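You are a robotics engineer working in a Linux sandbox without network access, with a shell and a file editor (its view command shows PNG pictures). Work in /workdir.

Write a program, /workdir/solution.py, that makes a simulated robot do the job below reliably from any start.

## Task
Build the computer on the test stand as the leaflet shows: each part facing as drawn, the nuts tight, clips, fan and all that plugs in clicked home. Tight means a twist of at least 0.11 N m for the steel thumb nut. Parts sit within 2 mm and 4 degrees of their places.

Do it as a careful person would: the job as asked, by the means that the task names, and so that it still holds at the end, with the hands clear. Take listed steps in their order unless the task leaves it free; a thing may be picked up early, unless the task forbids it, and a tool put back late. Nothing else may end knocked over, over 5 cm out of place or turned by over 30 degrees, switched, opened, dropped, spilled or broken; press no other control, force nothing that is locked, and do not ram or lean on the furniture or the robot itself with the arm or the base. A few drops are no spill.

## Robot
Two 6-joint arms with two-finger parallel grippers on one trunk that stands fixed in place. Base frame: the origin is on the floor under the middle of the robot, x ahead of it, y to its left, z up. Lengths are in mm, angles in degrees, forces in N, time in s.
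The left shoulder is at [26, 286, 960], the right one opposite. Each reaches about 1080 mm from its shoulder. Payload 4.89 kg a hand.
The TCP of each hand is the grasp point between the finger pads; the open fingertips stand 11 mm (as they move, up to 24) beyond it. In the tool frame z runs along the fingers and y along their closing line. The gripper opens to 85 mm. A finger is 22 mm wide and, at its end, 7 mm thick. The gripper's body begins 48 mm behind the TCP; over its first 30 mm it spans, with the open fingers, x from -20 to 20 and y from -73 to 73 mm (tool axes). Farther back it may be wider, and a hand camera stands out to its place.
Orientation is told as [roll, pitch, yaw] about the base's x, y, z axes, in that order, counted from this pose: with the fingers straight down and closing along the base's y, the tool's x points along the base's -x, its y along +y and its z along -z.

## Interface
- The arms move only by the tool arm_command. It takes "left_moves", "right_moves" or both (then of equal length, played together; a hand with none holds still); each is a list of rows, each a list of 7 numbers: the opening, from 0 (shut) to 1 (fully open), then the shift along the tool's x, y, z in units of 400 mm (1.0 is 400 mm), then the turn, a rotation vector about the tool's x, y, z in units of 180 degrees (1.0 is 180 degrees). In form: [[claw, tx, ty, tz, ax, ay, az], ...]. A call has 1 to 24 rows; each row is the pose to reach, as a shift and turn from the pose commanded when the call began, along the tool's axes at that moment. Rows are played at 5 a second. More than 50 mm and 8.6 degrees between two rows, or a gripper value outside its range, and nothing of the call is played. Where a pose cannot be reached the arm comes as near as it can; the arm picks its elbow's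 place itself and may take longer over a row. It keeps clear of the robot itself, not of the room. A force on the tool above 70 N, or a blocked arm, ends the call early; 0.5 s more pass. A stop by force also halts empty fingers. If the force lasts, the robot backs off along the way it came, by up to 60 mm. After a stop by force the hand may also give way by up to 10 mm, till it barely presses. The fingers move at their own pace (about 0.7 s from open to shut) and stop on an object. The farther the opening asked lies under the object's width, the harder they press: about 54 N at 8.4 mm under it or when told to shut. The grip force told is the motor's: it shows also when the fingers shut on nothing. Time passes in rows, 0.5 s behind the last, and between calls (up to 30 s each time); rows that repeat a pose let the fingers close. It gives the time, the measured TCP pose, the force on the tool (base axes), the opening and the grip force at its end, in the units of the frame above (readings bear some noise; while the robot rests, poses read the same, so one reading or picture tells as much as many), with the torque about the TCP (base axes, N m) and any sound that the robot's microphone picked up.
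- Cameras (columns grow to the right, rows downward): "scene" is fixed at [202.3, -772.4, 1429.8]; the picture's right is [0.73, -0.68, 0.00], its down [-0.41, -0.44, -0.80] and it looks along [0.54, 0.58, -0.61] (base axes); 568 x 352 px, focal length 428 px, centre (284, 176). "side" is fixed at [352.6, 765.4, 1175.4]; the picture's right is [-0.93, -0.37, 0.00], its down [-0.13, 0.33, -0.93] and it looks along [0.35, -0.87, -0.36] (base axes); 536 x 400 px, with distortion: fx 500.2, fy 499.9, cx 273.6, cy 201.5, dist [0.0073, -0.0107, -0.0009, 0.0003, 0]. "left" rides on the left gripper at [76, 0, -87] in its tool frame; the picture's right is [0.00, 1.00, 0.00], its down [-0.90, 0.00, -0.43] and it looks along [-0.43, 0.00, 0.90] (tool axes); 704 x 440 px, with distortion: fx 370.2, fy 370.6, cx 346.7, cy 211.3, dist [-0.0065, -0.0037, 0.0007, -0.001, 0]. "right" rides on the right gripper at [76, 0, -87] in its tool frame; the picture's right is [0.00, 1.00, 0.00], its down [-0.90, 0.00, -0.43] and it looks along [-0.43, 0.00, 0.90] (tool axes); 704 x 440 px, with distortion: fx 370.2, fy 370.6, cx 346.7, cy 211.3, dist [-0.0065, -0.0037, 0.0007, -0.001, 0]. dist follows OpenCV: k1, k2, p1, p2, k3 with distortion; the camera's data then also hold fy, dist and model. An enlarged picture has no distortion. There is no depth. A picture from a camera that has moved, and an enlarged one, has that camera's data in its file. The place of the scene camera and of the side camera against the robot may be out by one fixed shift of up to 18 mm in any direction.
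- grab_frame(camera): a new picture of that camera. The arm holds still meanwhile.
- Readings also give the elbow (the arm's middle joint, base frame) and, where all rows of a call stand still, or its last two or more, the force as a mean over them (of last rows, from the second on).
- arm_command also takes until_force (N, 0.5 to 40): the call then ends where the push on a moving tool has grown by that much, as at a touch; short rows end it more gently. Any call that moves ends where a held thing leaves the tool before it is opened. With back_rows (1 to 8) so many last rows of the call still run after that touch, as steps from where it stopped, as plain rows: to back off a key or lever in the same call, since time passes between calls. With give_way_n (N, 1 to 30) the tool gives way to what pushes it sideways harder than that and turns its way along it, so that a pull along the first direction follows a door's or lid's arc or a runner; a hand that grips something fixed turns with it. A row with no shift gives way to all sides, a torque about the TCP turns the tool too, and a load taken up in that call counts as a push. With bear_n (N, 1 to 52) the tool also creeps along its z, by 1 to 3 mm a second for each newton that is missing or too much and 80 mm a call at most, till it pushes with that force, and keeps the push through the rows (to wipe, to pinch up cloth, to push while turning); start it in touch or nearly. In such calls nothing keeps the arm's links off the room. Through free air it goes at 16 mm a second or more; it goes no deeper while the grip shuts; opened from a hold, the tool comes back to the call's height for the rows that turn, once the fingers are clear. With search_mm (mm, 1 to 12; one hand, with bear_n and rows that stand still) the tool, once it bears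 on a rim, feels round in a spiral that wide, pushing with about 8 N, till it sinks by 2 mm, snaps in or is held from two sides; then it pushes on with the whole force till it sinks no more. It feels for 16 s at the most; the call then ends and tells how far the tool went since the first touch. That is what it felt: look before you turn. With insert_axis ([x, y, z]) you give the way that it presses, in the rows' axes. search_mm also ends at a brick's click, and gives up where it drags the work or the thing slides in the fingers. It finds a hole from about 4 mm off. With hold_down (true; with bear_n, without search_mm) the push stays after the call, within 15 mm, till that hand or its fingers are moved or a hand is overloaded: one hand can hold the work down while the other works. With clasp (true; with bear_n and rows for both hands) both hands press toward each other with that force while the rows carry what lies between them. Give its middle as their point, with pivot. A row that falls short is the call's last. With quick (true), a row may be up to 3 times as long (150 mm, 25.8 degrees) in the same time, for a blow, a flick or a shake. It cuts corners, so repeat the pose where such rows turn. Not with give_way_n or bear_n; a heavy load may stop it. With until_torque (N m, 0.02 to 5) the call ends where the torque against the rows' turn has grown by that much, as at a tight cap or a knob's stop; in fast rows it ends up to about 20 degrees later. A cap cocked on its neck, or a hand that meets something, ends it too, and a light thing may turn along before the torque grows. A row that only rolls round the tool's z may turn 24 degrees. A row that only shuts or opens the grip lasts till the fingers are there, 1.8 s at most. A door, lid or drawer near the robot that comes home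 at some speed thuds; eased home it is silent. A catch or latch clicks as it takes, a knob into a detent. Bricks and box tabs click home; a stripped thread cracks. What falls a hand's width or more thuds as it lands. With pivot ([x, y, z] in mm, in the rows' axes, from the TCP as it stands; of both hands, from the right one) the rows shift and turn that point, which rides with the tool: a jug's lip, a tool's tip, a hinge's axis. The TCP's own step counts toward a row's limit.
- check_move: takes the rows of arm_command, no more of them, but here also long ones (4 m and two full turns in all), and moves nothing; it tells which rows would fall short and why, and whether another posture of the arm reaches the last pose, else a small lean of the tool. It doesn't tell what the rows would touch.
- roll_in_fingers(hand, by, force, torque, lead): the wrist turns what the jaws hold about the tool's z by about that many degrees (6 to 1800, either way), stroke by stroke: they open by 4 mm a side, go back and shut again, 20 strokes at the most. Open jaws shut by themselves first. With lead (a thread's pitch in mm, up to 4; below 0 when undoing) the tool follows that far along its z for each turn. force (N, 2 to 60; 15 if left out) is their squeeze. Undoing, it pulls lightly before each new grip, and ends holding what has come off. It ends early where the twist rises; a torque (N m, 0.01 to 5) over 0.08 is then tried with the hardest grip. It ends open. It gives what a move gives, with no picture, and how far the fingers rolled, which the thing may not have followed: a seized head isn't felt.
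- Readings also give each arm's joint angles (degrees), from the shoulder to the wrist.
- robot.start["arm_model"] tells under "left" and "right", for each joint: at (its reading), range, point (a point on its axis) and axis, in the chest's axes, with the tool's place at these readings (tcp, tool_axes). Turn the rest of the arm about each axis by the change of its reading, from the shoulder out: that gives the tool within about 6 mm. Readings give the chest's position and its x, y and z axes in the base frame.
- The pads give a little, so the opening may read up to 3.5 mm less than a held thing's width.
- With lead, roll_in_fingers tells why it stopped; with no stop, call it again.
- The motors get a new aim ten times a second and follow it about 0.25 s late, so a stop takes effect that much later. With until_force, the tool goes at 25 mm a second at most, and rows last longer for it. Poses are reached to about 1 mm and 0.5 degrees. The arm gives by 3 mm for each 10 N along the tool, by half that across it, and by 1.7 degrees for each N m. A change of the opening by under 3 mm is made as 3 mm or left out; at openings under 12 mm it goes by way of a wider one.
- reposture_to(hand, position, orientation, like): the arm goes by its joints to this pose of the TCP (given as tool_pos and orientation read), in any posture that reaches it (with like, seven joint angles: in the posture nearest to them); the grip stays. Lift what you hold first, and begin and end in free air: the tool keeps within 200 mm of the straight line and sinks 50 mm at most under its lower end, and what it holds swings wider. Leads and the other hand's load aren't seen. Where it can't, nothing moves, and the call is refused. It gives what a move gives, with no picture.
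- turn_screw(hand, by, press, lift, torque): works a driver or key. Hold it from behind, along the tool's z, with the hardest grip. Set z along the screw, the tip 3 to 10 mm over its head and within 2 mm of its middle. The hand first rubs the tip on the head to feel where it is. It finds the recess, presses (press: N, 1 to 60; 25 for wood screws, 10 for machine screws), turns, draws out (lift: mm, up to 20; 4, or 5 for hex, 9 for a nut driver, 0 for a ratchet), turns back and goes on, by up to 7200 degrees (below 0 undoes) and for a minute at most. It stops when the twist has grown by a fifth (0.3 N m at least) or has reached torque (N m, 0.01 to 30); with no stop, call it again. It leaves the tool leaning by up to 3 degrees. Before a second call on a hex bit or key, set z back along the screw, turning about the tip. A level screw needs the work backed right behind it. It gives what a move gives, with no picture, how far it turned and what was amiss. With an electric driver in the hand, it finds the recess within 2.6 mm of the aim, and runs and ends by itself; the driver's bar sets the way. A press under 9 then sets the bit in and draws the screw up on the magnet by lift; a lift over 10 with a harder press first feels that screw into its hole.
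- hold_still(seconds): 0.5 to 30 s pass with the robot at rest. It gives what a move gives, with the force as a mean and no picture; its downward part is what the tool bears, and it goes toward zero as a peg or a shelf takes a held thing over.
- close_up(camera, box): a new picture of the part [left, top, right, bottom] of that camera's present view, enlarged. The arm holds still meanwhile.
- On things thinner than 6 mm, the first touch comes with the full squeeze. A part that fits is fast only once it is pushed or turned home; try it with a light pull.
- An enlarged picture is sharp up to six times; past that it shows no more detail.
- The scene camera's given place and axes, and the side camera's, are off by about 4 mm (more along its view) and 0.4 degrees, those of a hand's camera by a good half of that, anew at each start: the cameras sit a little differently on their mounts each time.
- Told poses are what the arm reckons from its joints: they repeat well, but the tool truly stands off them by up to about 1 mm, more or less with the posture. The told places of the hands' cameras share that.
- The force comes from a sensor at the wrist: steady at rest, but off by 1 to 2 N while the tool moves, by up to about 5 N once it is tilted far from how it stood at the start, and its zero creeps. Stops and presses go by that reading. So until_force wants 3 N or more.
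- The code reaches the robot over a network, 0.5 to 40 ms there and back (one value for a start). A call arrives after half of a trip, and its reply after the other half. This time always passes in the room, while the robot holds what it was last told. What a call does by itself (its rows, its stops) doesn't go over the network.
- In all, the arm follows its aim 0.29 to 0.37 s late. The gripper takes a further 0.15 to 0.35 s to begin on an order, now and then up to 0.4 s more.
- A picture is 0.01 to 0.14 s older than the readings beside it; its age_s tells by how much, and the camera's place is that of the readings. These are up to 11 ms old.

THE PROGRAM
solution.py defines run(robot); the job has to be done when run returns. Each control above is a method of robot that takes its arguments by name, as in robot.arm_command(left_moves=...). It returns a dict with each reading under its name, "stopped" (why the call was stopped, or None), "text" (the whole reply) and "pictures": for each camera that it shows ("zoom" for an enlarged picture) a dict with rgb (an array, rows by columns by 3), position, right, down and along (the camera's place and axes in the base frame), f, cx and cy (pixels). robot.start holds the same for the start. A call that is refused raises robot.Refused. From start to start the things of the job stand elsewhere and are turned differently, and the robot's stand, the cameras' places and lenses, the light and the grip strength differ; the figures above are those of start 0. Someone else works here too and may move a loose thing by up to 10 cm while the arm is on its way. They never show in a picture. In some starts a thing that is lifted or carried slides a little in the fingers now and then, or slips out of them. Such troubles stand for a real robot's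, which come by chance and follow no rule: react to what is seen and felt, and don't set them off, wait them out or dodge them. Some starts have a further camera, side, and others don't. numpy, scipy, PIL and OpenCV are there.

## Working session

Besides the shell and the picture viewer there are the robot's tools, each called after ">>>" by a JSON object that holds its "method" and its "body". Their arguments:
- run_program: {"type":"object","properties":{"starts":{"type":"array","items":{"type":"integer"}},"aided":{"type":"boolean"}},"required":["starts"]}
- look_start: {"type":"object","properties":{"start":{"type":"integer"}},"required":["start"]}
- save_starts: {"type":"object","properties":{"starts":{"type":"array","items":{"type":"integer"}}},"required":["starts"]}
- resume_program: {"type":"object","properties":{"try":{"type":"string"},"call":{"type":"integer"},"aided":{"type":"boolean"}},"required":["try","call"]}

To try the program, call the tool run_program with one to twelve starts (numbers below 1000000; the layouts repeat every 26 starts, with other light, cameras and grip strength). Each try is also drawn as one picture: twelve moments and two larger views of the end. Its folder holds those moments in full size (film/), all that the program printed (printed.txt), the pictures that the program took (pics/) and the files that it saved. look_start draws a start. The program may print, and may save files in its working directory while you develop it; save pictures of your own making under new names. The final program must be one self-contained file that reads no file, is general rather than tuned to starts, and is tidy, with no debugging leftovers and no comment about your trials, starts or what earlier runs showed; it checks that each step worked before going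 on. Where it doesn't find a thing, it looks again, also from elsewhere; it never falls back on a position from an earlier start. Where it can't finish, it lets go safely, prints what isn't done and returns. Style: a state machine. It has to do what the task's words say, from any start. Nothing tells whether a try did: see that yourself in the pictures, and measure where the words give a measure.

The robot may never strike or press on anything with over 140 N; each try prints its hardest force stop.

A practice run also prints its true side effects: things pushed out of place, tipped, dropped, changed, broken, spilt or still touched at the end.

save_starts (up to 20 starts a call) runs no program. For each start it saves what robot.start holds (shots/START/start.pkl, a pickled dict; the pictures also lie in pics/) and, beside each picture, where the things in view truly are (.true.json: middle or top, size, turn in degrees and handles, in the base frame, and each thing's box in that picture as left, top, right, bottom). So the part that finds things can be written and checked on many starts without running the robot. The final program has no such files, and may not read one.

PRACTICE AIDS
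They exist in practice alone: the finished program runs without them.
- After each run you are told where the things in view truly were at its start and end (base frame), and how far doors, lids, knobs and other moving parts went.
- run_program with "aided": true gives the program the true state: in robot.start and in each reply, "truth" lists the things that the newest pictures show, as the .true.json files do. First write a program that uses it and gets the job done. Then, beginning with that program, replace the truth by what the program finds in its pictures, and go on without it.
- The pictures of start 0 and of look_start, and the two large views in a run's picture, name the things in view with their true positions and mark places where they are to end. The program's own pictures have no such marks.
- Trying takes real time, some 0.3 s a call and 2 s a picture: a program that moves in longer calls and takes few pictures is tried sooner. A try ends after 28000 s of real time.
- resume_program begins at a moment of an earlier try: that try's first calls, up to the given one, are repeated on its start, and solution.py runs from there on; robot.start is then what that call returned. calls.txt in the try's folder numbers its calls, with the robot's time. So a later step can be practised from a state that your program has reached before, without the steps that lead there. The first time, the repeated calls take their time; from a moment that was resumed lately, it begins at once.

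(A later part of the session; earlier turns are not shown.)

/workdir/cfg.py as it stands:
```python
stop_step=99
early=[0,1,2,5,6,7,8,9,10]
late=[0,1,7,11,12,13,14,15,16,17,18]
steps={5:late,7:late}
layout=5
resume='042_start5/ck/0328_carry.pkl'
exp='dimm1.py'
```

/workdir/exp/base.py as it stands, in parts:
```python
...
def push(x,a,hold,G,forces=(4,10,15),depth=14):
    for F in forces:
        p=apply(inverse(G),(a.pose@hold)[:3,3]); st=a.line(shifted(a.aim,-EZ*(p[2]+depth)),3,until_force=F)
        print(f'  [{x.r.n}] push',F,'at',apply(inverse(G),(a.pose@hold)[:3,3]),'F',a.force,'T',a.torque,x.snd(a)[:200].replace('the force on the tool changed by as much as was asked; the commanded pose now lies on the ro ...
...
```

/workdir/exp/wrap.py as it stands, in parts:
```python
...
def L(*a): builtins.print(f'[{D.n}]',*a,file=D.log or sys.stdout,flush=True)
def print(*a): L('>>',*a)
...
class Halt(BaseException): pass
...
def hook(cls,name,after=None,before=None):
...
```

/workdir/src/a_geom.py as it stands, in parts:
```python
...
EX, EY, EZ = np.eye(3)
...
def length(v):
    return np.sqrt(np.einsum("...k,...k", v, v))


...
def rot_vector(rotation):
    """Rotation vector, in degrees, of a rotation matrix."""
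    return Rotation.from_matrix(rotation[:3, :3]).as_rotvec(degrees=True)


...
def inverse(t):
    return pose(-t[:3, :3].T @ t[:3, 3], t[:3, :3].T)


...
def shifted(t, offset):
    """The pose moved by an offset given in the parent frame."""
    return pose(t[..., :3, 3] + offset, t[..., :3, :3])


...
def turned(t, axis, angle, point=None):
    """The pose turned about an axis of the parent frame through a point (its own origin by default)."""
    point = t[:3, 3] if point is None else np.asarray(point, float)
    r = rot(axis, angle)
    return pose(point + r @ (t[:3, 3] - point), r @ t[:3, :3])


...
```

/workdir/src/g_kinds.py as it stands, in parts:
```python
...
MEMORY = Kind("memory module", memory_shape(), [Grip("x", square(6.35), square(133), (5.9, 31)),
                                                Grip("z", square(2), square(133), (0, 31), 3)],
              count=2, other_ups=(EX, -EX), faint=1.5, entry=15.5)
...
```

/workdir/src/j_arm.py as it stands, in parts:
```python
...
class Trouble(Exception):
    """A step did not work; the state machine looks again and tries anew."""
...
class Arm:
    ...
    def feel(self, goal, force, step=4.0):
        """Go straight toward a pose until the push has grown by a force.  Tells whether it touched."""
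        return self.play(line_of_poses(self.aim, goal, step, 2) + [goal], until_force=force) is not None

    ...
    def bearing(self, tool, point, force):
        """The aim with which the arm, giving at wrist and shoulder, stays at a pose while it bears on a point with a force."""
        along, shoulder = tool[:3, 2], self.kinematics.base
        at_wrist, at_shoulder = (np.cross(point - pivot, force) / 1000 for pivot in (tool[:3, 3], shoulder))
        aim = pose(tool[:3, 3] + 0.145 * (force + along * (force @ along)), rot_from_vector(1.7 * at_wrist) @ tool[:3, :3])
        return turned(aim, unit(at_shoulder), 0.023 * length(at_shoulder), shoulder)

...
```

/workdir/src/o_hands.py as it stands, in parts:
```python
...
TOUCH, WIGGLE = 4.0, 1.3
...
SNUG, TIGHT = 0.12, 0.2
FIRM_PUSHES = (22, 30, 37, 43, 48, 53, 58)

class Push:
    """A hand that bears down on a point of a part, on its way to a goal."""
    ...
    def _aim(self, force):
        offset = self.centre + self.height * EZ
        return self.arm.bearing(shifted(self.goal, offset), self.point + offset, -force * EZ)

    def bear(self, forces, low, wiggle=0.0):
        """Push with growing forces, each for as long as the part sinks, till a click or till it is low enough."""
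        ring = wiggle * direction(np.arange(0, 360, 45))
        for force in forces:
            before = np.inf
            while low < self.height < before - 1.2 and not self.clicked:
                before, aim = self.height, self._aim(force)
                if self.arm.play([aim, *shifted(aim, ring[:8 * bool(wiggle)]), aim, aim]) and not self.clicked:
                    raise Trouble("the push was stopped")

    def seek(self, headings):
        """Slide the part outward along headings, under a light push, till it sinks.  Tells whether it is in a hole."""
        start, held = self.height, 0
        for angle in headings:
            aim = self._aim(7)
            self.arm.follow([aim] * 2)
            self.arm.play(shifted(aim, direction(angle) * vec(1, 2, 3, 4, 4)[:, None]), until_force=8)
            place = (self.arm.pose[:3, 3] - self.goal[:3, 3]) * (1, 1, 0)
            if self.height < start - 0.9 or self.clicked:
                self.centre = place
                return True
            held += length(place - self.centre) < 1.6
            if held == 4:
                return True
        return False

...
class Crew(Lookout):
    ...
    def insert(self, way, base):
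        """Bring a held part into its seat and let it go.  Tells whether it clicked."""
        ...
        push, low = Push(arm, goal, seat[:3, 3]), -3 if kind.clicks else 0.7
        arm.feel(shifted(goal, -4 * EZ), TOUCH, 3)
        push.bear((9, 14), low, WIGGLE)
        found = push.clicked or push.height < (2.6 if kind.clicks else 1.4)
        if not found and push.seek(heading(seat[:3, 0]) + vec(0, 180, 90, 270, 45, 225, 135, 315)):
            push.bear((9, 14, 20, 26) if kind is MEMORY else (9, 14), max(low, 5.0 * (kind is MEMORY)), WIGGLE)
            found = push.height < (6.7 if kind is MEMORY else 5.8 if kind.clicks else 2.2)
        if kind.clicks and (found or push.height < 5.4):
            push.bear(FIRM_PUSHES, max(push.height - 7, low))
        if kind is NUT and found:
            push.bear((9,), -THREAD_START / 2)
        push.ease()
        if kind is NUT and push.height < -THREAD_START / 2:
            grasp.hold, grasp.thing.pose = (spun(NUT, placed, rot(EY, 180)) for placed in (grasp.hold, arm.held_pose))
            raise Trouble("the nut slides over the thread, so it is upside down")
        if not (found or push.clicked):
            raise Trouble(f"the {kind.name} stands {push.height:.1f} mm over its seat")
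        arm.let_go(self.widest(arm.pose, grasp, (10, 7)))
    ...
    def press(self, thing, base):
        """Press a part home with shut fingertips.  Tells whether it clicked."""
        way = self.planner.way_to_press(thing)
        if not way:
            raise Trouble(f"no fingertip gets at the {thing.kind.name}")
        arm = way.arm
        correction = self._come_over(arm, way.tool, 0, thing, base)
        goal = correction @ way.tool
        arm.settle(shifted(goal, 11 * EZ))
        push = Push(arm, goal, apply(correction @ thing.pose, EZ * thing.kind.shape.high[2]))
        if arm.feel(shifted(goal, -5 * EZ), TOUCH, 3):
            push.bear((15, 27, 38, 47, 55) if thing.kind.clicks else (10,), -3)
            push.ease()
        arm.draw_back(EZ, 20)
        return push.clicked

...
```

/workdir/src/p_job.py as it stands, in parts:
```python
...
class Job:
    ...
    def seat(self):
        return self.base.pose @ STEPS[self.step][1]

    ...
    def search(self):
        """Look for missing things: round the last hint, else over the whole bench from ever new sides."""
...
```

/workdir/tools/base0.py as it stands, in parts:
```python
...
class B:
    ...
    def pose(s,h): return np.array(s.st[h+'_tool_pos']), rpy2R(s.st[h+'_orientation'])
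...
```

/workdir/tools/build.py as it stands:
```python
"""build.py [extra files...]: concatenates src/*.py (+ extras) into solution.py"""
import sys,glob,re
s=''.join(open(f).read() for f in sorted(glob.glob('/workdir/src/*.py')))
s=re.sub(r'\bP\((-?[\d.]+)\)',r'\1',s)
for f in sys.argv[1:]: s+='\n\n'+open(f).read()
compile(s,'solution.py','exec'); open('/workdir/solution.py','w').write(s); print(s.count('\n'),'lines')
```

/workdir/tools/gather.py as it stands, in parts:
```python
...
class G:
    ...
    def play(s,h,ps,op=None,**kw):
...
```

```bash
cd /workdir && cut -c1-150 runs/044_start5/log.txt | tail -22
```

```text
[347]      seek [0.4 0.4 5.7] [-0.1  0.4 -0.2] F [-0.3  0.9  0.5] STOPPED
[349]      seek [0.1 0.2 5.7] [-0.   0.2 -0.3] F [0.1 1.1 2.2] STOPPED
[349]   seek True
[350]      at [-0.1  0.2  5.6] [-0.   0.2 -0.3] F [-2.3  0.8 10.5] 
[351]      at [-0.1 -0.   5.6] [ 0.3  0.2 -0.2] F [-2.9  2.  14.8] 
[352]      at [-0.1 -0.   5.3] [ 0.2  0.2 -0.1] F [-0.6  1.5 19. ] 
[353]      at [-0.1 -0.1  4.8] [ 0.2  0.1 -0.1] F [-4.   0.6 26.5] 
[354]      at [-0.1 -0.1  4.7] [ 0.2  0.1 -0.1] F [-2.   1.1 23.9] 
[355]      at [-0.1 -0.1  4.7] [ 0.2 -0.  -0.1] F [-5.2  0.3 30.2] 
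[356] 30 rock end 0 [-0.1 -0.1  4.6] [ 0.2 -0.  -0.1] F [-4.3  0.8 30.6] 
[357] 30 rock end 3 [-0.8  0.1  4.2] [-0.  -1.9 -0.2] F [ 0.2  0.2 32. ] 
[358] 30 rock end -3 [0.6 0.1 3.5] [ 0.1  2.3 -0.2] F [-5.5  0.  29.5] 
[359] 37 rock end 0 [ 0.  -0.1  3.4] [-0.   0.8 -0.1] F [-1.7  0.1 37.5] 
[360] 37 rock end 3 [-0.9  0.1  2.7] [ 0.1 -2.1 -0.2] F [-1.1 -0.3 37.4] 
[361] 37 rock end -3 [0.7 0.3 1.6] [-0.1  2.5 -0.1] F [-6.6 -0.4 35.4] 
[362] 43 rock end 0 [ 0.3 -0.   1.4] [ 0.1  1.  -0.2] F [ 0.1 -0.5 43.9] 
[363] TXT heard: snap
[363] 43 rock end 3 [-0.9 -0.  -3.9] [-0.2 -2.  -0. ] F [-1.  -0.2 35.3] CLICK
[366] CHECK memory module step 3 t=810 cpu=1 
[367]   register [-1.3 -0.8  0.3] [-0.   0.1  0.1]
[367]   seat error [0.1 2.3 0.7]
[367] >> memory module fitted
```

```bash
cd /workdir && export OMP_NUM_THREADS=1 && ls runs/042_start7/ck | grep carry | tr '\n' ' '; cat > exp/dimm1.py <<'E'
_bear=Push.bear
def bear(p,forces,low,wiggle=0.0):
    if forces is not FIRM_PUSHES: return _bear(p,forces,low,wiggle)
    _bear(p,(22,30,37,43),low)
    arm=p.arm; part=p.goal@arm.grasp.hold; X,Y=part[:3,0],part[:3,1]
    def show_(tag): L(tag,arm.pose[:3,3]-p.goal[:3,3],rot_vector(arm.pose@inverse(p.goal)),'F',arm.force,'CLICK'*p.clicked)
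    def go(tag,F,f):
        if p.clicked or p.height<-3: return
        aim=f(p._aim(F)); arm.play([aim]*4); show_(tag)
    for F in (43,48,53,58):
        for s in (3,-3): go(f'{F} rock end {s}',F,lambda a:turned(a,X,s,p.point+5*EZ))
Push.bear=bear
hook(Job,'press',None,lambda job:(_ for _ in ()).throw(Halt()))
hook(Job,'choose',None,lambda job:(_ for _ in ()).throw(Halt()))
E
sed -i "s/^layout=.*/layout=7/; s#^resume=.*#resume='042_start7/ck/0400_carry.pkl'#" cfg.py
```

```text
0094_carry.pkl 0111_carry.pkl 0128_carry.pkl 0149_carry.pkl 0166_carry.pkl 0200_carry.pkl 0261_carry.pkl 0288_carry.pkl 0306_carry.pkl 0400_carry.pkl 0494_carry.pkl 0589_carry.pkl 0607_carry.pkl 0651_carry.pkl 0672_carry.pkl 0688_carry.pkl 0697_carry.pkl 0714_carry.pkl 0760_carry.pkl 0778_carry.pkl 0788_carry.pkl 0816_carry.pkl 0840_carry.pkl 0851_carry.pkl 0883_carry.pkl 0912_carry.pkl 0923_carry.pkl 0953_carry.pkl 0975_carry.pkl 0998_carry.pkl 1009_carry.pkl 1040_carry.pkl 1167_carry.pkl 1205_carry.pkl 1221_carry.pkl 1234_carry.pkl 
```

>>> {"method": "resume_program", "body": {"try": "042_start7", "call": 400, "aided": true}}

```text
start 7: the program ran to its end; ended at 944 s after 43 calls; force stops 0; side effects: none; picture: runs/045_start7/film.png
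truly, at the start (base frame, mm): mainboard middle [975.0, 203.0, 769.0], turned 116.0 degrees; processor middle [762.0, -52.0, 756.0], turned -16.0 degrees; finned cooler middle [728.0, -181.0, 758.0], turned 175.0 degrees; steel thumb nut middle [784.0, 48.0, 757.0], turned -102.0 degrees; steel thumb nut middle [674.0, 276.0, 745.0], turned 125.0 degrees; steel thumb nut middle [867.0, -8.0, 745.0], turned -94.0 degrees; steel thumb nut middle [788.0, 88.0, 757.0], turned -54.0 degrees; storage stick middle [709.0, -437.0, 745.0], turned 177.0 degrees; cooler clip middle [695.0, 99.0, 746.0], turned 87.0 degrees; cooler clip middle [772.0, 278.0, 746.0], turned 117.0 degrees; cooler fan middle [722.0, -329.0, 747.0], turned 14.0 degrees; desktop memory module middle [940.0, -503.0, 764.0], turned -90.0 degrees; desktop memory module middle [940.0, -541.0, 764.0], turned -90.0 degrees; power module middle [833.0, -603.0, 745.0], turned 125.0 degrees; network card middle [911.0, -188.0, 750.0], turned -114.0 degrees; graphics card middle [917.0, -104.0, 754.0], turned -176.0 degrees
truly, at the end (base frame, mm): mainboard middle [915.0, -170.0, 773.0], turned -90.0 degrees; processor middle [762.0, -52.0, 756.0], turned -16.0 degrees; finned cooler middle [964.0, -147.0, 788.0], turned 90.0 degrees; steel thumb nut middle [784.0, 48.0, 757.0], turned -102.0 degrees; steel thumb nut middle [674.0, 276.0, 745.0], turned 125.0 degrees; steel thumb nut middle [832.0, -67.0, 765.0], turned -98.0 degrees; steel thumb nut middle [788.0, 88.0, 757.0], turned -54.0 degrees; storage stick middle [709.0, -437.0, 745.0], turned 177.0 degrees; cooler clip middle [695.0, 99.0, 746.0], turned 87.0 degrees; cooler clip middle [772.0, 278.0, 746.0], turned 117.0 degrees; cooler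 fan middle [722.0, -329.0, 747.0], turned 14.0 degrees; desktop memory module middle [927.0, -222.0, 781.0], turned -90.0 degrees; desktop memory module middle [940.0, -541.0, 764.0], turned -90.0 degrees; power module middle [833.0, -603.0, 745.0], turned 125.0 degrees; network card middle [750.0, 170.0, 756.0], turned 66.0 degrees; graphics card middle [942.0, -389.0, 762.0], turned -179.0 degrees
step 3 calls 443 t 944 real 181 cpu 3 mem 137
```

```bash
cd /workdir && cut -c1-150 runs/045_start7/log.txt | tail -22
```

```text
[420]      seek [0.1 0.1 5.1] [-0.   0.4  0.1] F [-0.7  1.2  2.9] STOPPED
[422]      seek [-0.   0.1  5.1] [-0.   0.3  0.1] F [0.4 1.1 1.9] STOPPED
[422]   seek True
[423]      at [-0.   0.1  5. ] [-0.   0.2  0.1] F [-0.9  1.  10.9] 
[424]      at [-0.   0.1  4.9] [-0.2  0.1  0.1] F [-1.5  1.2 21.8] 
[425]      at [-0.1  0.1  4.8] [-0.  -0.1  0.1] F [-7.1  0.  30.7] 
[426]      at [-0.   0.1  4.7] [-0.  -0.   0.1] F [-8.7 -0.2 36.9] 
[427]      at [-0.   0.2  4.6] [-0.1 -0.   0.2] F [-7.9 -0.1 43.7] 
[428] 43 rock end 3 [-0.9 -0.6  3.5] [-0.2 -2.1  0.5] F [-8.1 -1.  41.9] 
[429] 43 rock end -3 [ 0.8 -0.2  2.6] [-0.4  2.4  0.4] F [-8.9 -2.6 41.1] 
[430] 48 rock end 3 [-0.5 -0.7  1.7] [-0.2 -2.1  0.5] F [-7.6 -2.5 47.2] 
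[431] 48 rock end -3 [ 1.3 -0.5  0.8] [-0.4  2.5  0.4] F [-7.4 -2.4 45. ] 
[432] 53 rock end 3 [-0.1 -0.6 -0.5] [-0.3 -2.1  0.4] F [-10.3  -2.7  51.7] 
[433] 53 rock end -3 [ 1.5 -0.6 -1.3] [-0.5  2.4  0.4] F [-5.2 -1.7 49.6] 
[434] 58 rock end 3 [-0.1 -0.7 -2.7] [-0.3 -2.5  0.3] F [-7.3 -2.5 55.6] 
[435] 58 rock end -3 [ 2.1 -0.5 -3.7] [-0.3  2.6  0.6] F [-3.5 -0.8 53.7] 
[438] CHECK memory module step 3 t=937 cpu=2 
[439]   register [-0.4  0.5  0.2] [-0.3  0.3  0.4]
[439]   seat error [0.  4.4 1.7]
[443]   register [-0.8 -0.1  0.3] [-0.1  0.2  0.4]
[443]   register [-1.3 -0.3 -0.4] [-0.2 -0.   0.3]
[443]   seat error [0.4 3.8 1.9]
```

```bash
cd /workdir && tools/lg 042_start7 533 590 120 | grep -v register; tools/lg 042_start5 636 666 120 | grep -v register; tools/lg 042_start5 461 476 120 | grep -v register
```

```text
[533]   seat error [0.7 4.3 1. ]
[533] PRESS memory module step 3 t=1101 cpu=42 
[533]   way_to_press r3/t5 shift None 0.0s
[538]   feel {'until_force': 4.0} True [-0.4 -0.1 10.4] F [1.1 0.  0.9]
[539]      at [-0.3 -0.   5.2] [ 0.1  0.2 -0.2] F [-2.9 -0.1 15.8] 
[540]      at [-0.3  0.1  5. ] [ 0.2  0.  -0.2] F [-2.6  0.3 27.2] 
[541]      at [-0.2  0.3  4.9] [ 0.1  0.2 -0.2] F [-5.5  0.  38.7] 
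[542]      at [-0.1  0.6  4.7] [ 0.2  0.1 -0.1] F [-4.6  0.5 48.1] 
[543]      at [0.  1.1 4.5] [ 0.2  0.3 -0.1] F [-2.9  1.4 53.9] 
[545] CHECK memory module step 3 t=1118 cpu=42 
[549]   seat error [0.5 4.  1.5]
[549] PRESS memory module step 3 t=1125 cpu=42 
[549]   way_to_press r3/t5 shift None 0.0s
[553]   feel {'until_force': 4.0} True [-0.2  0.1 10. ] F [0.  0.1 1.5]
[554]      at [-0.   0.3  4.7] [-0.2  0.4 -0.1] F [-2.5  0.3 15.5] 
[555]      at [-0.1  0.3  4.6] [-0.1  0.2 -0.1] F [-3.1  0.6 27.3] 
[556]      at [-0.1  0.3  4.5] [-0.1  0.2 -0.1] F [-2.7  1.1 38.3] 
[557]      at [0.1 0.5 4.3] [-0.2  0.7 -0.1] F [-3.   0.4 45.6] 
[558]      at [-0.   0.5  4.2] [-0.2  0.5 -0.1] F [-2.8  1.2 53.6] 
[560] CHECK memory module step 3 t=1141 cpu=43 
[564]   seat error [0.4 3.9 2.2]
[564] PRESS memory module step 3 t=1148 cpu=43 
[564]   way_to_press r3/t5 shift None 0.0s
[568]   feel {'until_force': 4.0} True [0.3 0.  9.8] F [1.2 0.6 1.2]
[569]      at [0.2 0.  4.7] [-0.   0.1  0.2] F [ 0.8  1.3 14.4] 
[570]      at [0.3 0.  4.5] [-0.1  0.3  0.2] F [-1.7  1.  26.1] 
[571]      at [0.3 0.  4.3] [-0.2  0.2  0.2] F [-1.3  1.1 37.3] 
[572]      at [0.2 0.  4.1] [-0.2  0.5  0.2] F [ 0.2  2.1 44.9] 
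[573] TXT heard: snap
[573]      at [ 0.3 -0.1 -0.5] [-0.3  0.5  0.2] F [-0.3 -0.5 47.1] 
[575] CHECK memory module step 3 t=1164 cpu=43 
[579]   seat error [ 0.2 -0.6  1.7]
[579] >> memory module fitted
[579] CHOOSE  step 4 t=1171 cpu=44 
[579] LOCATE memory module step 4 t=1171 cpu=44 
[583]   relocate memory module True 0.90 [371.5  27.    6.9][ 0.3 -0.2 -0.1] moved [ 0.7  0.1 -0.5] err [ 2.   0.8 -0.4]
[583]   way_to_seat r11/t10/w6 in part [ 0.  -3.4 52.1][180.  10. -90.] 0.0s
[583] PICK memory module step 4 t=1180 cpu=44 
[585]   pregrasp [-0.7 -0.8  0.2] open 20.4
[587]   feel {'until_force': 6} False [-0.2  0.1 -0.6] F [ 0.6 -0.1  1.3]
[588]   grips True 6.5 6.4
[589]   grips True 6.5 6.4
[589] INSERT memory module step 4 t=1192 cpu=44 r3/t10/w6 in part [ 0.  -3.4 52.1][180.  10. -90.]
[590] FORCED DROP memory module row 1 of 14 at [297.3  32.6  62.2][ 0.7  0.1 -0.1]
[636]   seat error [0.5 4.  0.3]
[636] PRESS memory module step 3 t=1273 cpu=43 
[636]   way_to_press r3/t0 shift None 0.0s
[640]   feel {'until_force': 4.0} True [ 0.2 -0.3 10.5] F [0.7 0.7 2.3]
[641]      at [0.2 0.1 5.2] [-0.1  0.1 -0.2] F [-0.3 -0.5 16.1] 
[642]      at [0.2 0.2 5.1] [ 0.1  0.  -0.2] F [-3.1  0.4 28.1] 
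[643]      at [0.4 0.2 4.7] [ 0.2 -0.1 -0.2] F [-1.   0.7 38.2] 
[644]      at [0.5 0.7 4.6] [-0.1  0.  -0.2] F [-4.7  0.7 48.5] 
[645]      at [0.1 0.7 4.6] [ 0.   0.  -0.2] F [-5.4  1.9 55.2] 
[647] CHECK memory module step 3 t=1290 cpu=43 
[651]   seat error [0.4 3.9 1. ]
[651] PRESS memory module step 3 t=1296 cpu=44 
[651]   way_to_press r3/t0 shift None 0.0s
[655]   feel {'until_force': 4.0} True [-0.1  0.2 10.3] F [0.2 0.3 1.9]
[656]      at [-0.2  0.5  5.1] [ 0.  -0.3 -0.1] F [-0.4  1.2 16.3] 
[657]      at [0.1 0.7 5.1] [ 0.  -0.2 -0.1] F [-3.1  0.5 27.5] 
[658]      at [0.1 0.9 5. ] [ 0.1 -0.2 -0.1] F [-4.8  1.4 38.7] 
[659] TXT heard: snap
[659]      at [0.1 0.7 0.1] [-0.1  0.  -0.1] F [ 0.3  3.2 37.8] 
[661] CHECK memory module step 3 t=1311 cpu=44 
[665]   seat error [ 0.3 -0.6  1.6]
[665] >> memory module fitted
[665] CHOOSE  step 4 t=1317 cpu=44 
[665] LOCATE memory module step 4 t=1317 cpu=44 
[461]   seat error [0.7 4.1 2.7]
[461] PRESS memory module step 3 t=970 cpu=37 
[461]   way_to_press r3/t0 shift None 0.0s
[465]   feel {'until_force': 4.0} True [-0.3  0.5 10.6] F [0.1 1.2 1.2]
[466]      at [-0.4  0.3  5.4] [ 0.  -0.1  0.1] F [-3.1  1.5 16. ] 
[467]      at [-0.3 -0.2  4.9] [-0.4  0.   0.1] F [-3.6  0.4 28.7] 
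[468]      at [-0.2 -1.   4.9] [-0.4 -0.1  0.1] F [-5.2 -2.4 38.3] 
[469]      at [-0.2 -1.2  4.8] [-0.4 -0.1  0.1] F [-7.7 -3.2 47.3] 
[470]      at [-0.5 -2.5  4.4] [-0.9 -0.1  0.1] F [-7.9 -6.4 56.3] 
[471] TXT heard: snap
[472] CHECK memory module step 3 t=987 cpu=37 
[476]   seat error [ 0.5 -0.5  5.8]
[476] >> check: the memory module is not in its seat
[476] CHOOSE memory module step 3 t=994 cpu=38 
[476] LOCATE memory module step 3 t=994 cpu=38 
```

```bash
cd /workdir && export OMP_NUM_THREADS=1 && cat > exp/dimm1.py <<'E'
_bear=Push.bear
def bear(p,forces,low,wiggle=0.0):
    if forces is not FIRM_PUSHES: return _bear(p,forces,low,wiggle)
    _bear(p,(22,30,37,43),low)
    arm=p.arm; part=p.goal@arm.grasp.hold; X,Y=part[:3,0],part[:3,1]; L('X',X,'Y',Y)
    def show_(tag): L(tag,arm.pose[:3,3]-p.goal[:3,3],rot_vector(arm.pose@inverse(p.goal)),'F',arm.force,'CLICK'*p.clicked)
    def go(tag,F,f):
        if p.clicked or p.height<-3: return
        aim=f(p._aim(F)); arm.play([aim]*4); show_(tag)
    for s in (2,-2): go(f'48 roll {s}',48,lambda a:turned(a,Y,s,p.point+5*EZ))
    for s in (3,-3): go(f'48 side {s}',48,lambda a:shifted(a,X*s))
    for s,t in ((0,-1.5),(1,-1.5),(-1,-1.5),(0,-3),(0,1)):
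        go(f'5 side {s} {t}',4,lambda a:shifted(a,X*s+EX*t)); go(f'50',50,lambda a:shifted(a,EX*t))
    for F in (58,62,66): go(f'{F}',F,lambda a:shifted(a,-1.2*EX))
Push.bear=bear
hook(Job,'press',None,lambda job:(_ for _ in ()).throw(Halt()))
hook(Job,'choose',None,lambda job:(_ for _ in ()).throw(Halt()))
E
```

```text
(no output)
```

>>> {"method": "resume_program", "body": {"try": "042_start7", "call": 400, "aided": true}}

```text
start 7: the program ran to its end; ended at 959 s after 51 calls; force stops 1, the hardest at 70 N; side effects: none; picture: runs/046_start7/film.png
truly, at the start (base frame, mm): mainboard middle [975.0, 203.0, 769.0], turned 116.0 degrees; processor middle [762.0, -52.0, 756.0], turned -16.0 degrees; finned cooler middle [728.0, -181.0, 758.0], turned 175.0 degrees; steel thumb nut middle [784.0, 48.0, 757.0], turned -102.0 degrees; steel thumb nut middle [674.0, 276.0, 745.0], turned 125.0 degrees; steel thumb nut middle [867.0, -8.0, 745.0], turned -94.0 degrees; steel thumb nut middle [788.0, 88.0, 757.0], turned -54.0 degrees; storage stick middle [709.0, -437.0, 745.0], turned 177.0 degrees; cooler clip middle [695.0, 99.0, 746.0], turned 87.0 degrees; cooler clip middle [772.0, 278.0, 746.0], turned 117.0 degrees; cooler fan middle [722.0, -329.0, 747.0], turned 14.0 degrees; desktop memory module middle [940.0, -503.0, 764.0], turned -90.0 degrees; desktop memory module middle [940.0, -541.0, 764.0], turned -90.0 degrees; power module middle [833.0, -603.0, 745.0], turned 125.0 degrees; network card middle [911.0, -188.0, 750.0], turned -114.0 degrees; graphics card middle [917.0, -104.0, 754.0], turned -176.0 degrees
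truly, at the end (base frame, mm): mainboard middle [915.0, -170.0, 773.0], turned -90.0 degrees; processor middle [762.0, -52.0, 756.0], turned -16.0 degrees; finned cooler middle [964.0, -147.0, 788.0], turned 90.0 degrees; steel thumb nut middle [784.0, 48.0, 757.0], turned -102.0 degrees; steel thumb nut middle [674.0, 276.0, 745.0], turned 125.0 degrees; steel thumb nut middle [832.0, -67.0, 765.0], turned -98.0 degrees; steel thumb nut middle [788.0, 88.0, 757.0], turned -54.0 degrees; storage stick middle [709.0, -437.0, 745.0], turned 177.0 degrees; cooler clip middle [695.0, 99.0, 746.0], turned 87.0 degrees; cooler clip middle [772.0, 278.0, 746.0], turned 117.0 degrees; cooler fan middle [722.0, -329.0, 747.0], turned 14.0 degrees; desktop memory module middle [927.0, -222.0, 777.0], turned -90.0 degrees; desktop memory module middle [940.0, -541.0, 764.0], turned -90.0 degrees; power module middle [833.0, -603.0, 745.0], turned 125.0 degrees; network card middle [750.0, 170.0, 756.0], turned 66.0 degrees; graphics card middle [942.0, -389.0, 762.0], turned -179.0 degrees
step 4 calls 451 t 959 real 230 cpu 1 mem 127
```

```bash
cd /workdir && cut -c1-150 runs/046_start7/log.txt | tail -28
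```

```text
[431]      at [0.1 0.1 4.3] [0.1 0.2 0.1] F [-7.4 -0.5 42.8] 
[431] X [-0. -1. -0.] Y [ 1. -0.  0.]
[432] 48 roll 2 [-0.1 -1.5  3.3] [ 1.5 -0.1  0.5] F [-10.3  -3.7  44.7] 
[433] 48 roll -2 [-0.2  0.3  3.1] [-2.1  0.1  0.4] F [-8.6 -0.1 48. ] 
[434] 48 side 3 [ 0.1 -1.2  2.9] [0.3 0.1 0.5] F [-9.3  3.4 48. ] 
[435] 48 side -3 [ 0.1 -0.7  2.7] [-0.5  0.2  0.3] F [-9.4 -7.7 48.1] 
[436] 5 side 0 -1.5 [ 0.  -0.9  2.7] [-0.1  0.2  0.3] F [ 6.6 -0.5  5. ] 
[437] 50 [ 0.  -1.   2.6] [-0.1  0.1  0.3] F [-2.3 -0.6 48. ] 
[438] 5 side 1 -1.5 [ 0.  -1.1  2.6] [ 0.1 -0.   0.3] F [5.6 1.9 2.7] 
[439] 50 [ 0.  -1.1  2.5] [-0.  -0.   0.3] F [-3.2 -1.1 47.8] 
[440] 5 side -1 -1.5 [ 0.  -1.   2.5] [ 0.1 -0.   0.3] F [ 3.7 -2.9  3.3] 
[441] 50 [ 0.1 -0.8  2.5] [-0.  -0.1  0.3] F [-3.5 -0.7 48. ] 
[442] 5 side 0 -3 [-0.4 -1.1  2.5] [ 0.  -0.1  0.1] F [ 8.1 -1.6  2.6] 
[443] 50 [-0.4 -1.1  2.5] [-0.  -0.1  0.3] F [ 1.  -1.1 47.7] 
[444] 5 side 0 1 [-0.3 -1.1  2.4] [0.1 0.1 0.2] F [-5.9 -1.4  4.3] 
[445] 50 [-0.2 -1.1  2.3] [-0.1  0.2  0.3] F [-12.3  -3.2  50.1] 
[446] 58 [-0.2 -1.   2.2] [-0.3  0.2  0.1] F [-8.8 -2.  58.1] 
[447] STOP stopped in row 4 (right hand): the force on the tool passed its limit at 70 N (the readings are from after the stop); the commanded pose is
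[447] TXT heard: snap
[447] TXT stops so far: 1, the hardest at 70 N
[447] 62 [ 0.  -1.1 -2.6] [-0.2  0.3  0.1] F [-3.5  1.2  7.2] CLICK
[448] TXT stops so far: 1, the hardest at 70 N
[449] TXT stops so far: 1, the hardest at 70 N
[450] TXT stops so far: 1, the hardest at 70 N
[450] CHECK memory module step 3 t=959 cpu=1 
[451]   register [-0.7  0.4  0.2] [-0.4  0.3  0.3]
[451]   seat error [0.3 0.1 1.1]
[451] >> memory module fitted
```

```bash
cd /workdir && cat > /tmp/side.py <<'E'
import glob,re,collections,sys,numpy as np
R=collections.defaultdict(list)
for f in sorted(glob.glob('runs/04[012]*/log.txt')):
    if int(f.split('start')[1].split('/')[0])%26==9: continue
    kind=None
    for l in open(f):
        m=re.match(r'\[(\d+)\] (INSERT|PRESS) (.*?) step (\d+)(.*)',l)
        if m:
            a=re.search(r' ([lr])\d+/t(\d+)',m[5]); kind=(m[2][0],m[3],a[1] if a else '?', ('t<20' if int(a[2])<20 else 't>20') if a else ''); continue
        if kind:
            m=re.search(r' at \[(.*?)\] \[.*?\] F \[(.*?)\]',l)
            if m:
                F=list(map(float,m[2].split())); P=list(map(float,m[1].split()))
                if F[2]>26: R[kind].append((F[0]/F[2],F[1]/F[2],P[0],P[1]))
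            if re.match(r'\[\d+\] (CHECK|RECOVER|TIGHTEN)',l): kind=None
for k,v in sorted(R.items()):
    if len(v)>5: print(k,len(v),np.round(np.median(v,0),2),np.round(np.std(v,0),2))
E
python /tmp/side.py
```

```text
('I', 'fan', 'r', 't<20') 15 [-0.11 -0.01  0.4  -0.1 ] [0.03 0.03 0.24 0.32]
('I', 'graphics card', 'l', 't<20') 12 [-0.09  0.07  0.75 -0.8 ] [0.04 0.04 0.48 0.2 ]
('I', 'graphics card', 'l', 't>20') 27 [-0.15  0.12  0.2  -0.5 ] [0.06 0.06 0.45 0.42]
('I', 'graphics card', 'r', 't<20') 20 [-0.08 -0.02  0.35 -0.2 ] [0.07 0.07 0.76 0.45]
('I', 'memory module', 'l', 't>20') 6 [-0.16  0.11  0.45 -0.45] [0.03 0.02 0.34 0.11]
('I', 'memory module', 'r', 't<20') 212 [-0.11 -0.01  0.2   0.  ] [0.06 0.03 0.3  0.36]
('I', 'memory module', 'r', 't>20') 6 [-0.17  0.01  0.15  0.5 ] [0.04 0.01 0.05 0.15]
('I', 'network card', 'l', 't<20') 31 [-0.12  0.04  0.4  -0.2 ] [0.06 0.04 0.33 0.22]
('I', 'network card', 'r', 't<20') 37 [-0.09 -0.03  0.4  -0.1 ] [0.05 0.05 0.33 0.43]
('I', 'power module', 'r', 't>20') 6 [-0.18 -0.03 -0.35  0.1 ] [0.14 0.09 0.56 1.07]
('P', 'memory module', '?', '') 136 [-0.09  0.01  0.1   0.2 ] [0.05 0.04 0.32 0.7 ]
```

```bash
cd /workdir && export OMP_NUM_THREADS=1 && python - <<'E'
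import sys; sys.path.insert(0,'tools'); from ed import *
sub('j_arm.py','0.023 * length(at_shoulder), shoulder)','0.023 * length(at_shoulder), shoulder + 90 * EZ)')
sub('o_hands.py','FIRM_PUSHES = (22, 30, 37, 43, 48, 53, 58)','FIRM_PUSHES = (22, 30, 37, 43, 48, 53, 58, 62)\nFINGERTIP_PUSHES = (15, 27, 38, 47, 54, 60, 65)')
sub('o_hands.py','push.bear((15, 27, 38, 47, 55) if','push.bear(FINGERTIP_PUSHES if')
E
cat > exp/halt.py <<'E'
hook(Job,'choose',None,lambda job:(_ for _ in ()).throw(Halt()))
E
sed -i "s/^layout=.*/layout=5/; s#^resume=.*#resume='042_start5/ck/0328_carry.pkl'#; s/^exp=.*/exp='halt.py'/" cfg.py; python tools/build.py exp/wrap.py
```

```text
3350 lines
```

>>> {"method": "resume_program", "body": {"try": "042_start5", "call": 328, "aided": true}}

```text
start 5: the program ran to its end; ended at 835 s after 56 calls; force stops 0; side effects: none; picture: runs/047_start5/film.png
truly, at the start (base frame, mm): mainboard middle [933.0, 248.0, 769.0], turned 99.0 degrees; processor middle [694.0, -4.0, 756.0], turned 19.0 degrees; finned cooler middle [687.0, -108.0, 758.0], turned -81.0 degrees; steel thumb nut middle [626.0, 42.0, 745.0], turned 118.0 degrees; steel thumb nut middle [871.0, -110.0, 751.0], turned 63.0 degrees; steel thumb nut middle [787.0, 87.0, 745.0], turned -12.0 degrees; steel thumb nut middle [664.0, 298.0, 745.0], turned -77.0 degrees; storage stick middle [663.0, -348.0, 745.0], turned -100.0 degrees; cooler clip middle [764.0, 247.0, 746.0], turned 87.0 degrees; cooler clip middle [763.0, -26.0, 752.0], turned 120.0 degrees; cooler fan middle [663.0, -242.0, 747.0], turned -83.0 degrees; desktop memory module middle [890.0, -453.0, 764.0], turned -90.0 degrees; desktop memory module middle [890.0, -491.0, 764.0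], turned -90.0 degrees; power module middle [669.0, -434.0, 745.0], turned 56.0 degrees; network card middle [751.0, -219.0, 745.0], turned 72.0 degrees; graphics card middle [757.0, -561.0, 748.0], turned 11.0 degrees
truly, at the end (base frame, mm): mainboard middle [866.0, -120.0, 773.0], turned -90.0 degrees; processor middle [694.0, -4.0, 756.0], turned 19.0 degrees; finned cooler middle [914.0, -98.0, 788.0], turned 90.0 degrees; steel thumb nut middle [626.0, 42.0, 745.0], turned 118.0 degrees; steel thumb nut middle [653.0, -177.0, 745.0], turned -67.0 degrees; steel thumb nut middle [782.0, -17.0, 765.0], turned 116.0 degrees; steel thumb nut middle [664.0, 298.0, 745.0], turned -77.0 degrees; storage stick middle [663.0, -348.0, 745.0], turned -100.0 degrees; cooler clip middle [764.0, 247.0, 746.0], turned 87.0 degrees; cooler clip middle [743.0, 34.0, 747.0], turned 174.0 degrees; cooler fan middle [663.0, -242.0, 747.0], turned -83.0 degrees; desktop memory module middle [878.0, -172.0, 777.0], turned -90.0 degrees; desktop memory module middle [890.0, -491.0, 764.0], turned -90.0 degrees; power module middle [669.0, -434.0, 745.0], turned 56.0 degrees; network card middle [874.0, -318.0, 758.0], turned 122.0 degrees; graphics card middle [757.0, -561.0, 748.0], turned 11.0 degrees
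step 3 calls 384 t 835 real 198 cpu 2 mem 152
```

```bash
cd /workdir && cut -c1-150 runs/047_start5/log.txt | grep -v register | tail -38
```

```text
[337]   feel {'until_force': 4.0} True [-0.1 -0.3 16.4] F [0.3 1.7 0.5]
[338]      at [-0.  -0.2 11.5] [ 0.2  0.5 -0.1] F [1.4 0.2 7. ] 
[339]      at [-0.   0.1  7.6] [ 0.3  0.1 -0.2] F [1.6 2.1 6.5] 
[340]      at [0.1 0.  6.2] [ 0.3  0.2 -0.1] F [ 1.2  2.  10.4] 
[341]      at [-0.  0.  6.] [ 0.3  0.1 -0.1] F [ 0.2  2.3 13.5] 
[343]      seek [-0.  -0.4  6. ] [ 0.8  0.1 -0. ] F [-0.3  1.9  0.7] STOPPED
[345]      seek [-0.   0.4  6. ] [-0.5  0.2 -0.2] F [ 0.1  1.1 -0.7] STOPPED
[347]      seek [-0.   0.2  6. ] [-0.1  0.2 -0.2] F [-0.2  0.9  1.4] STOPPED
[349]      seek [-0.1  0.1  6. ] [-0.   0.1 -0.2] F [1.2 0.7 2.2] STOPPED
[349]   seek True
[350]      at [-0.1  0.1  5.9] [-0.   0.1 -0.2] F [-1.5  1.  10. ] 
[351]      at [-0.2  0.   5.7] [ 0.1 -0.  -0.2] F [ 0.6  2.  14.6] 
[352]      at [-0.1  0.1  5.5] [-0.  -0.1 -0.2] F [-1.2  1.3 19.9] 
[353]      at [-0.1  0.   5. ] [ 0.1 -0.1 -0.2] F [-0.7  3.2 25. ] 
[354]      at [-0.1  0.1  4.8] [-0.  -0.  -0.2] F [-3.2  1.1 24.4] 
[355]      at [-0.1  0.   4.6] [ 0.1 -0.  -0.2] F [ 1.   1.9 30.5] 
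[356]      at [-0.1  0.   4.5] [ 0.1 -0.1 -0.2] F [-2.   1.8 36.9] 
[357]      at [-0.1  0.   4.5] [ 0.2 -0.2 -0.2] F [-1.9  0.5 43.1] 
[358]      at [-0.3 -0.1  4.2] [ 0.3 -0.3 -0.2] F [-2.4  2.2 49.3] 
[359]      at [-0.3 -0.1  4. ] [ 0.3 -0.4 -0.1] F [-0.5  1.4 52.4] 
[360]      at [-0.3 -0.1  3.9] [ 0.2 -0.4 -0.1] F [-2.8  0.5 59.1] 
[361]      at [-0.3 -0.2  3.8] [ 0.2 -0.3 -0.1] F [-4.1  0.5 61.8] 
[364] CHECK memory module step 3 t=806 cpu=1 
[365]   seat error [0.3 6.1 0.6]
[369]   seat error [0.5 3.8 1.1]
[369] PRESS memory module step 3 t=812 cpu=2 
[369]   way_to_press r3/t0 shift None 0.0s
[373]   settle [-0.4  0.5 -0.1] [-0.1 -0.3  0.1]
[374]   feel {'until_force': 4.0} True [-0.1  0.6 10.7] F [-0.9  0.4  1.3]
[375]      at [-0.   0.5  5.5] [-0.3 -0.1  0.1] F [ 1.1  1.2 15.5] 
[376]      at [ 0.1 -0.3  4.9] [-0.3 -0.3  0.1] F [ 1.3  0.8 26.9] 
[377]      at [-0.  -0.5  4.9] [-0.4 -0.4  0.1] F [ 0.  -1.  37.5] 
[378] TXT heard: snap
[378]      at [-0.1 -1.5  0.5] [-0.6 -0.2  0.2] F [ 1.6 -2.3 38.4] 
[380] CHECK memory module step 3 t=829 cpu=2 
[384]   seat error [ 0.5 -0.5  4. ]
[384] >> check: the memory module is not in its seat
[384] RECOVER memory module step 3 t=835 cpu=2 
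```

```bash
cd /workdir && export OMP_NUM_THREADS=1 && python - <<'E'
import sys; sys.path.insert(0,'tools'); from ed import *
sub('o_hands.py','''    def seek(self, headings):''','''    def rock(self, forces, axis, low):
        """Push with growing forces while tipping the part to and fro about an axis, till a click or till it is low enough."""
        for force, angle in itertools.product(forces, (3, -3, 0)):
            if self.height > low and not self.clicked:
                self._hold([turned(self._aim(force), axis, angle, self.point + 5 * EZ)] * 3)

    def seek(self, headings):''')
sub('o_hands.py','''                if self.arm.play([aim, *shifted(aim, ring[:8 * bool(wiggle)]), aim, aim]) and not self.clicked:
                    raise Trouble("the push was stopped")
''','''                self._hold([aim, *shifted(aim, ring[:8 * bool(wiggle)]), aim, aim])
''')
sub('o_hands.py','''    def bear(self, forces, low, wiggle=0.0):''','''    def _hold(self, aims):
        if self.arm.play(aims) and not self.clicked:
            raise Trouble("the push was stopped")

    def bear(self, forces, low, wiggle=0.0):''')
sub('o_hands.py','''            push.bear(FIRM_PUSHES, max(push.height - 7, low))
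''','''            low = max(push.height - 8, low)
            push.bear(FIRM_PUSHES, low)
            push.rock(ROCKING_PUSHES * (kind is MEMORY), seat[:3, 0], low)
            push.bear(HARD_PUSHES, low)
''')
sub('o_hands.py','FIRM_PUSHES = (22, 30, 37, 43, 48, 53, 58, 62)','FIRM_PUSHES, ROCKING_PUSHES, HARD_PUSHES = (22, 30, 37, 43, 48), (45, 51), (54, 58, 62)')
E
ls runs/041_start42/ck | grep "08.._carry"
cat > cfg.py <<'E'
stop_step=99
resume='041_start42/ck/0801_carry.pkl'
exp='halt.py'
E
python tools/build.py exp/wrap.py
```

```text
0801_carry.pkl
0899_carry.pkl
3362 lines
```

>>> {"method": "resume_program", "body": {"try": "041_start42", "call": 801}}

```text
start 42: the program ran to its end; ended at 2107 s after 39 calls; force stops 0; side effects: none; picture: runs/048_start42/film.png
truly, at the start (base frame, mm): mainboard middle [951.0, 278.0, 767.0], turned 17.0 degrees; processor middle [671.0, 12.0, 756.0], turned -9.0 degrees; finned cooler middle [686.0, -103.0, 758.0], turned -92.0 degrees; steel thumb nut middle [728.0, 31.0, 745.0], turned 22.0 degrees; steel thumb nut middle [755.0, 228.0, 757.0], turned 71.0 degrees; steel thumb nut middle [644.0, 191.0, 745.0], turned -41.0 degrees; steel thumb nut middle [699.0, -206.0, 755.0], turned 32.0 degrees; storage stick middle [687.0, -202.0, 745.0], turned 29.0 degrees; cooler clip middle [716.0, 289.0, 746.0], turned -156.0 degrees; cooler clip middle [894.0, 58.0, 746.0], turned 32.0 degrees; cooler fan middle [678.0, -460.0, 747.0], turned 101.0 degrees; desktop memory module middle [890.0, -453.0, 764.0], turned -90.0 degrees; desktop memory module middle [890.0, -491.0, 764.0], turned -90.0 degrees; power module middle [897.0, -555.0, 745.0], turned -152.0 degrees; network card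 middle [834.0, -21.0, 750.0], turned -63.0 degrees; graphics card middle [656.0, -335.0, 748.0], turned -120.0 degrees
truly, at the end (base frame, mm): mainboard middle [865.0, -120.0, 773.0], turned -90.0 degrees; processor middle [912.0, -97.0, 767.0], turned -90.0 degrees; finned cooler middle [913.0, -98.0, 788.0], turned -90.0 degrees; steel thumb nut middle [782.0, -17.0, 765.0], turned -155.0 degrees; steel thumb nut middle [782.0, -223.0, 765.0], turned -154.0 degrees; steel thumb nut middle [948.0, -223.0, 765.0], turned -169.0 degrees; steel thumb nut middle [948.0, -17.0, 765.0], turned -37.0 degrees; storage stick middle [863.0, -80.0, 767.0], turned -90.0 degrees; cooler clip middle [913.0, -144.0, 793.0], turned -121.0 degrees; cooler clip middle [913.0, -52.0, 793.0], turned 109.0 degrees; cooler fan middle [913.0, -98.0, 809.0], turned 180.0 degrees; desktop memory module middle [877.0, -171.0, 777.0], turned -90.0 degrees; desktop memory module middle [877.0, -193.0, 777.0], turned -90.0 degrees; power module middle [897.0, -555.0, 745.0], turned -152.0 degrees; network card middle [838.0, 93.0, 754.0], turned 156.0 degrees; graphics card middle [656.0, -335.0, 748.0], turned -120.0 degrees
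step 13 calls 840 t 2107 real 140 cpu 3 mem 137
```

```bash
cd /workdir && cut -c1-150 runs/048_start42/log.txt | grep -v register | tail -32
```

```text
[801] CARRY memory module step 12 t=0 cpu=2 
[801] INSERT memory module step 12 t=0 cpu=2 r4/t0/w6 in part [-0.   0.  50.7][180.  -0. -90.]
[808]   held 2 0.89 change in tool [-0.   0.2 -0.3] [-0.2 -0.5 -0.4]
[809]   settle [ 0.1  0.2 -0.1] [-0.   0.1  0.2]
[810]   feel {'until_force': 4.0} True [ 0.4 -0.  16. ] F [ 0.7 -0.8  2. ]
[811]      at [-0.1 -0.  11.4] [ 0.1 -0.   0.1] F [0.5 0.7 9.3] 
[812]      at [ 0.5  0.1 10.5] [-0.   0.1  0.1] F [ 2.  -0.2 14.1] 
[814]      seek [ 0.2 -1.4 10.5] [0.6 0.1 0.2] F [3.3 5.4 6.3] 
[816]      seek [ 0.5  1.5 10.4] [-0.7  0.1  0.1] F [-0.8 -6.1  7. ] 
[818]      seek [ 0.7  0.7 10.7] [-0.1  0.3  0.2] F [-0.8 -0.5  3.3] STOPPED
[820]      seek [ 0.3  0.5 10.9] [ 0.1 -0.   0.1] F [ 0.5 -0.9  3.3] STOPPED
[820]   seek True
[821]      at [ 0.4  0.5 10.7] [-0.   0.1  0.1] F [ 1.6 -0.2 10.7] 
[822]      at [0.4 0.2 6.1] [-0.  -0.   0.1] F [ 1.6 -0.5  9.1] 
[823]      at [0.6 0.1 5.4] [-0.   0.4  0.1] F [ 1.1 -0.5 16.9] 
[824]      at [ 0.4 -0.   5.1] [0.2 0.2 0.1] F [ 1.8  0.9 21.5] 
[825]      at [0.4 0.1 3.7] [ 0.1 -0.1  0.1] F [ 1.5 -0.7 25. ] 
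[826]      at [0.4 0.1 3.5] [-0.  -0.1  0.1] F [ 2.9 -0.5 25.2] 
[827]      at [0.4 0.1 3.4] [-0.  -0.2  0.1] F [ 0.3 -1.2 32.8] 
[828]      at [0.4 0.1 3.3] [-0.  -0.1  0.1] F [-1.3  0.1 39.1] 
[829]      at [0.4 0.2 3.2] [-0.1 -0.1  0.1] F [ 0.2 -0.7 45. ] 
[830]      at [ 0.4 -0.   3.2] [-0.  -0.2  0.1] F [ 0.9  0.  50.5] 
[832] TXT heard: snap
[835] CHECK memory module step 12 t=2101 cpu=3 
[836]   seat error [0.1 5.3 0.9]
[840]   seat error [ 0.5 -0.7  0.4]
[840] >> memory module fitted
```

```bash
cd /workdir && export OMP_NUM_THREADS=1 && python - <<'E'
import sys; sys.path.insert(0,'tools'); from ed import *
sub('o_hands.py','''        if arm.feel(shifted(goal, -5 * EZ), TOUCH, 3):
''','''        if arm.feel(shifted(goal, -5 * EZ), TOUCH, 3):
            push.centre = (arm.pose[:3, 3] - goal[:3, 3]) * (1, 1, 0)
''')
E
cp -r src old/src_ctx16b; tools/lg 042_start24 690 800 170 | grep -v "register\|  held\|feel\|grips" | head -50; ls runs/042_start24/o | awk -F_ '$1>=700 && $1<=800' | tr '\n' ' '
```

```text
[693]   relocate fan True 0.67 [  86.7 -168.5    0.5][ 0.   0.1 98.9] moved [-0.5  0.1  1.1] err [ 0.2 -0.4  1.2] tilt 0
[693]   way_to_seat r9/t10/w50 in part [-0.9  0.  26.9][180.  10. 180.] 0.4s
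[693] PICK fan step 8 t=1656 cpu=55 
[695]   pregrasp [ 0.6 -0.8 -0.5] open 64.1
[699] INSERT fan step 8 t=1671 cpu=56 r3/t10/w50 in part [-0.9  0.  26.9][180.  10. 180.]
[700] FORCED DROP fan row 12 of 18 at [-22.2  47.6  80.2][-0.1 -0.2 90. ]
[701] >> insert: forced drop
[702] SEARCH  step 8 t=1679 cpu=56 
[707]   discovered [('fan', 0.3, [-15, 80, 47])] missing []
[707] CHOOSE  step 8 t=1690 cpu=58 
[711]   relocate fan False 0.30 [-14.7  87.   45.7][ -6.5 -79.5  95.8] moved [0. 0. 0.] err [ 55.3  -3.8 -25.8] tilt 0
[711] SEARCH  step 8 t=1700 cpu=62 
[716]   discovered [('fan', 0.29, [2, 90, 51])] missing []
[716] CHOOSE  step 8 t=1713 cpu=65 
[720]   relocate fan True 0.42 [-8.  83.9 36.1][  49.8  -72.5 -142.3] moved [  1.6  10.2 -12.9] err [ 67.  -10.8 -35.3] tilt 0
[720] CHOOSE fan step 8 t=1723 cpu=67 
[720] LOCATE fan step 8 t=1723 cpu=67 
[724]   relocate fan False 0.42 [-8.  83.9 36.1][  49.8  -72.5 -142.3] moved [0. 0. 0.] err [ 67.  -10.8 -35.3] tilt 0
[724] SEARCH  step 8 t=1735 cpu=70 
[729]   discovered [('fan', 0.31, [10, 89, 70])] missing []
[729] CHOOSE  step 8 t=1748 cpu=73 
[733]   relocate fan True 0.42 [-18.9  75.6  59.9][  4.9 -79.6 -95.1] moved [-5.7 29.1 -8.4] err [ 58.7   0.3 -11.6] tilt 0
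[733] CHOOSE fan step 8 t=1758 cpu=76 
[733] LOCATE fan step 8 t=1758 cpu=76 
[737]   relocate fan False 0.42 [-18.9  75.6  59.9][  4.9 -79.6 -95.1] moved [0. 0. 0.] err [ 58.7   0.3 -11.6] tilt 0
[737] SEARCH  step 8 t=1770 cpu=79 
[742]   discovered [('fan', 0.3, [0, 89, 67])] missing []
[742] CHOOSE  step 8 t=1783 cpu=81 
[746]   relocate fan False 0.30 [ 0.4 96.4 68.5][-173.4  -79.5  -96.6] moved [0. 0. 0.] err [ 64.8 -19.   -5.8] tilt 0
[746] SEARCH  step 8 t=1793 cpu=84 
[751]   discovered [('fan', 0.27, [-93, 102, 26])] missing []
[751] CHOOSE  step 8 t=1806 cpu=87 
[756]   relocate fan False 0.27 [-92.5 109.   26.6][ -99.6  -77.6 -173.7] moved [0. 0. 0.] err [ 77.2  74.3 -46.5] tilt 0
[756] SEARCH  step 8 t=1817 cpu=90 
[760]   discovered [('fan', 0.38, [14, 72, 10])] missing []
[760] CHOOSE  step 8 t=1825 cpu=92 
[764]   relocate fan False 0.38 [13.9 72.8  2.7][7.3 1.  0. ] moved [0. 0. 0.] err [ 47.6 -32.6 -62.7] tilt 0
[764] SEARCH  step 8 t=1836 cpu=95 
[769]   discovered [('fan', 0.3, [-17, 84, 68])] missing []
[769] CHOOSE  step 8 t=1848 cpu=98 
[773]   relocate fan False 0.30 [-17.   91.6  69.1][-157.6  -83.  -113.9] moved [0. 0. 0.] err [59.9 -1.4 -4.6] tilt 0
[773] SEARCH  step 8 t=1858 cpu=101 
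0707_73_search.jpg 0711_74_loc_fan.jpg 0716_75_search.jpg 0720_76_loc_fan.jpg 0724_77_loc_fan.jpg 0729_78_search.jpg 0733_79_loc_fan.jpg 0737_80_loc_fan.jpg 0742_81_search.jpg 0746_82_loc_fan.jpg 0751_83_search.jpg 0756_84_loc_fan.jpg 0760_85_search.jpg 0764_86_loc_fan.jpg 0769_87_search.jpg 0773_88_loc_fan.jpg 
```

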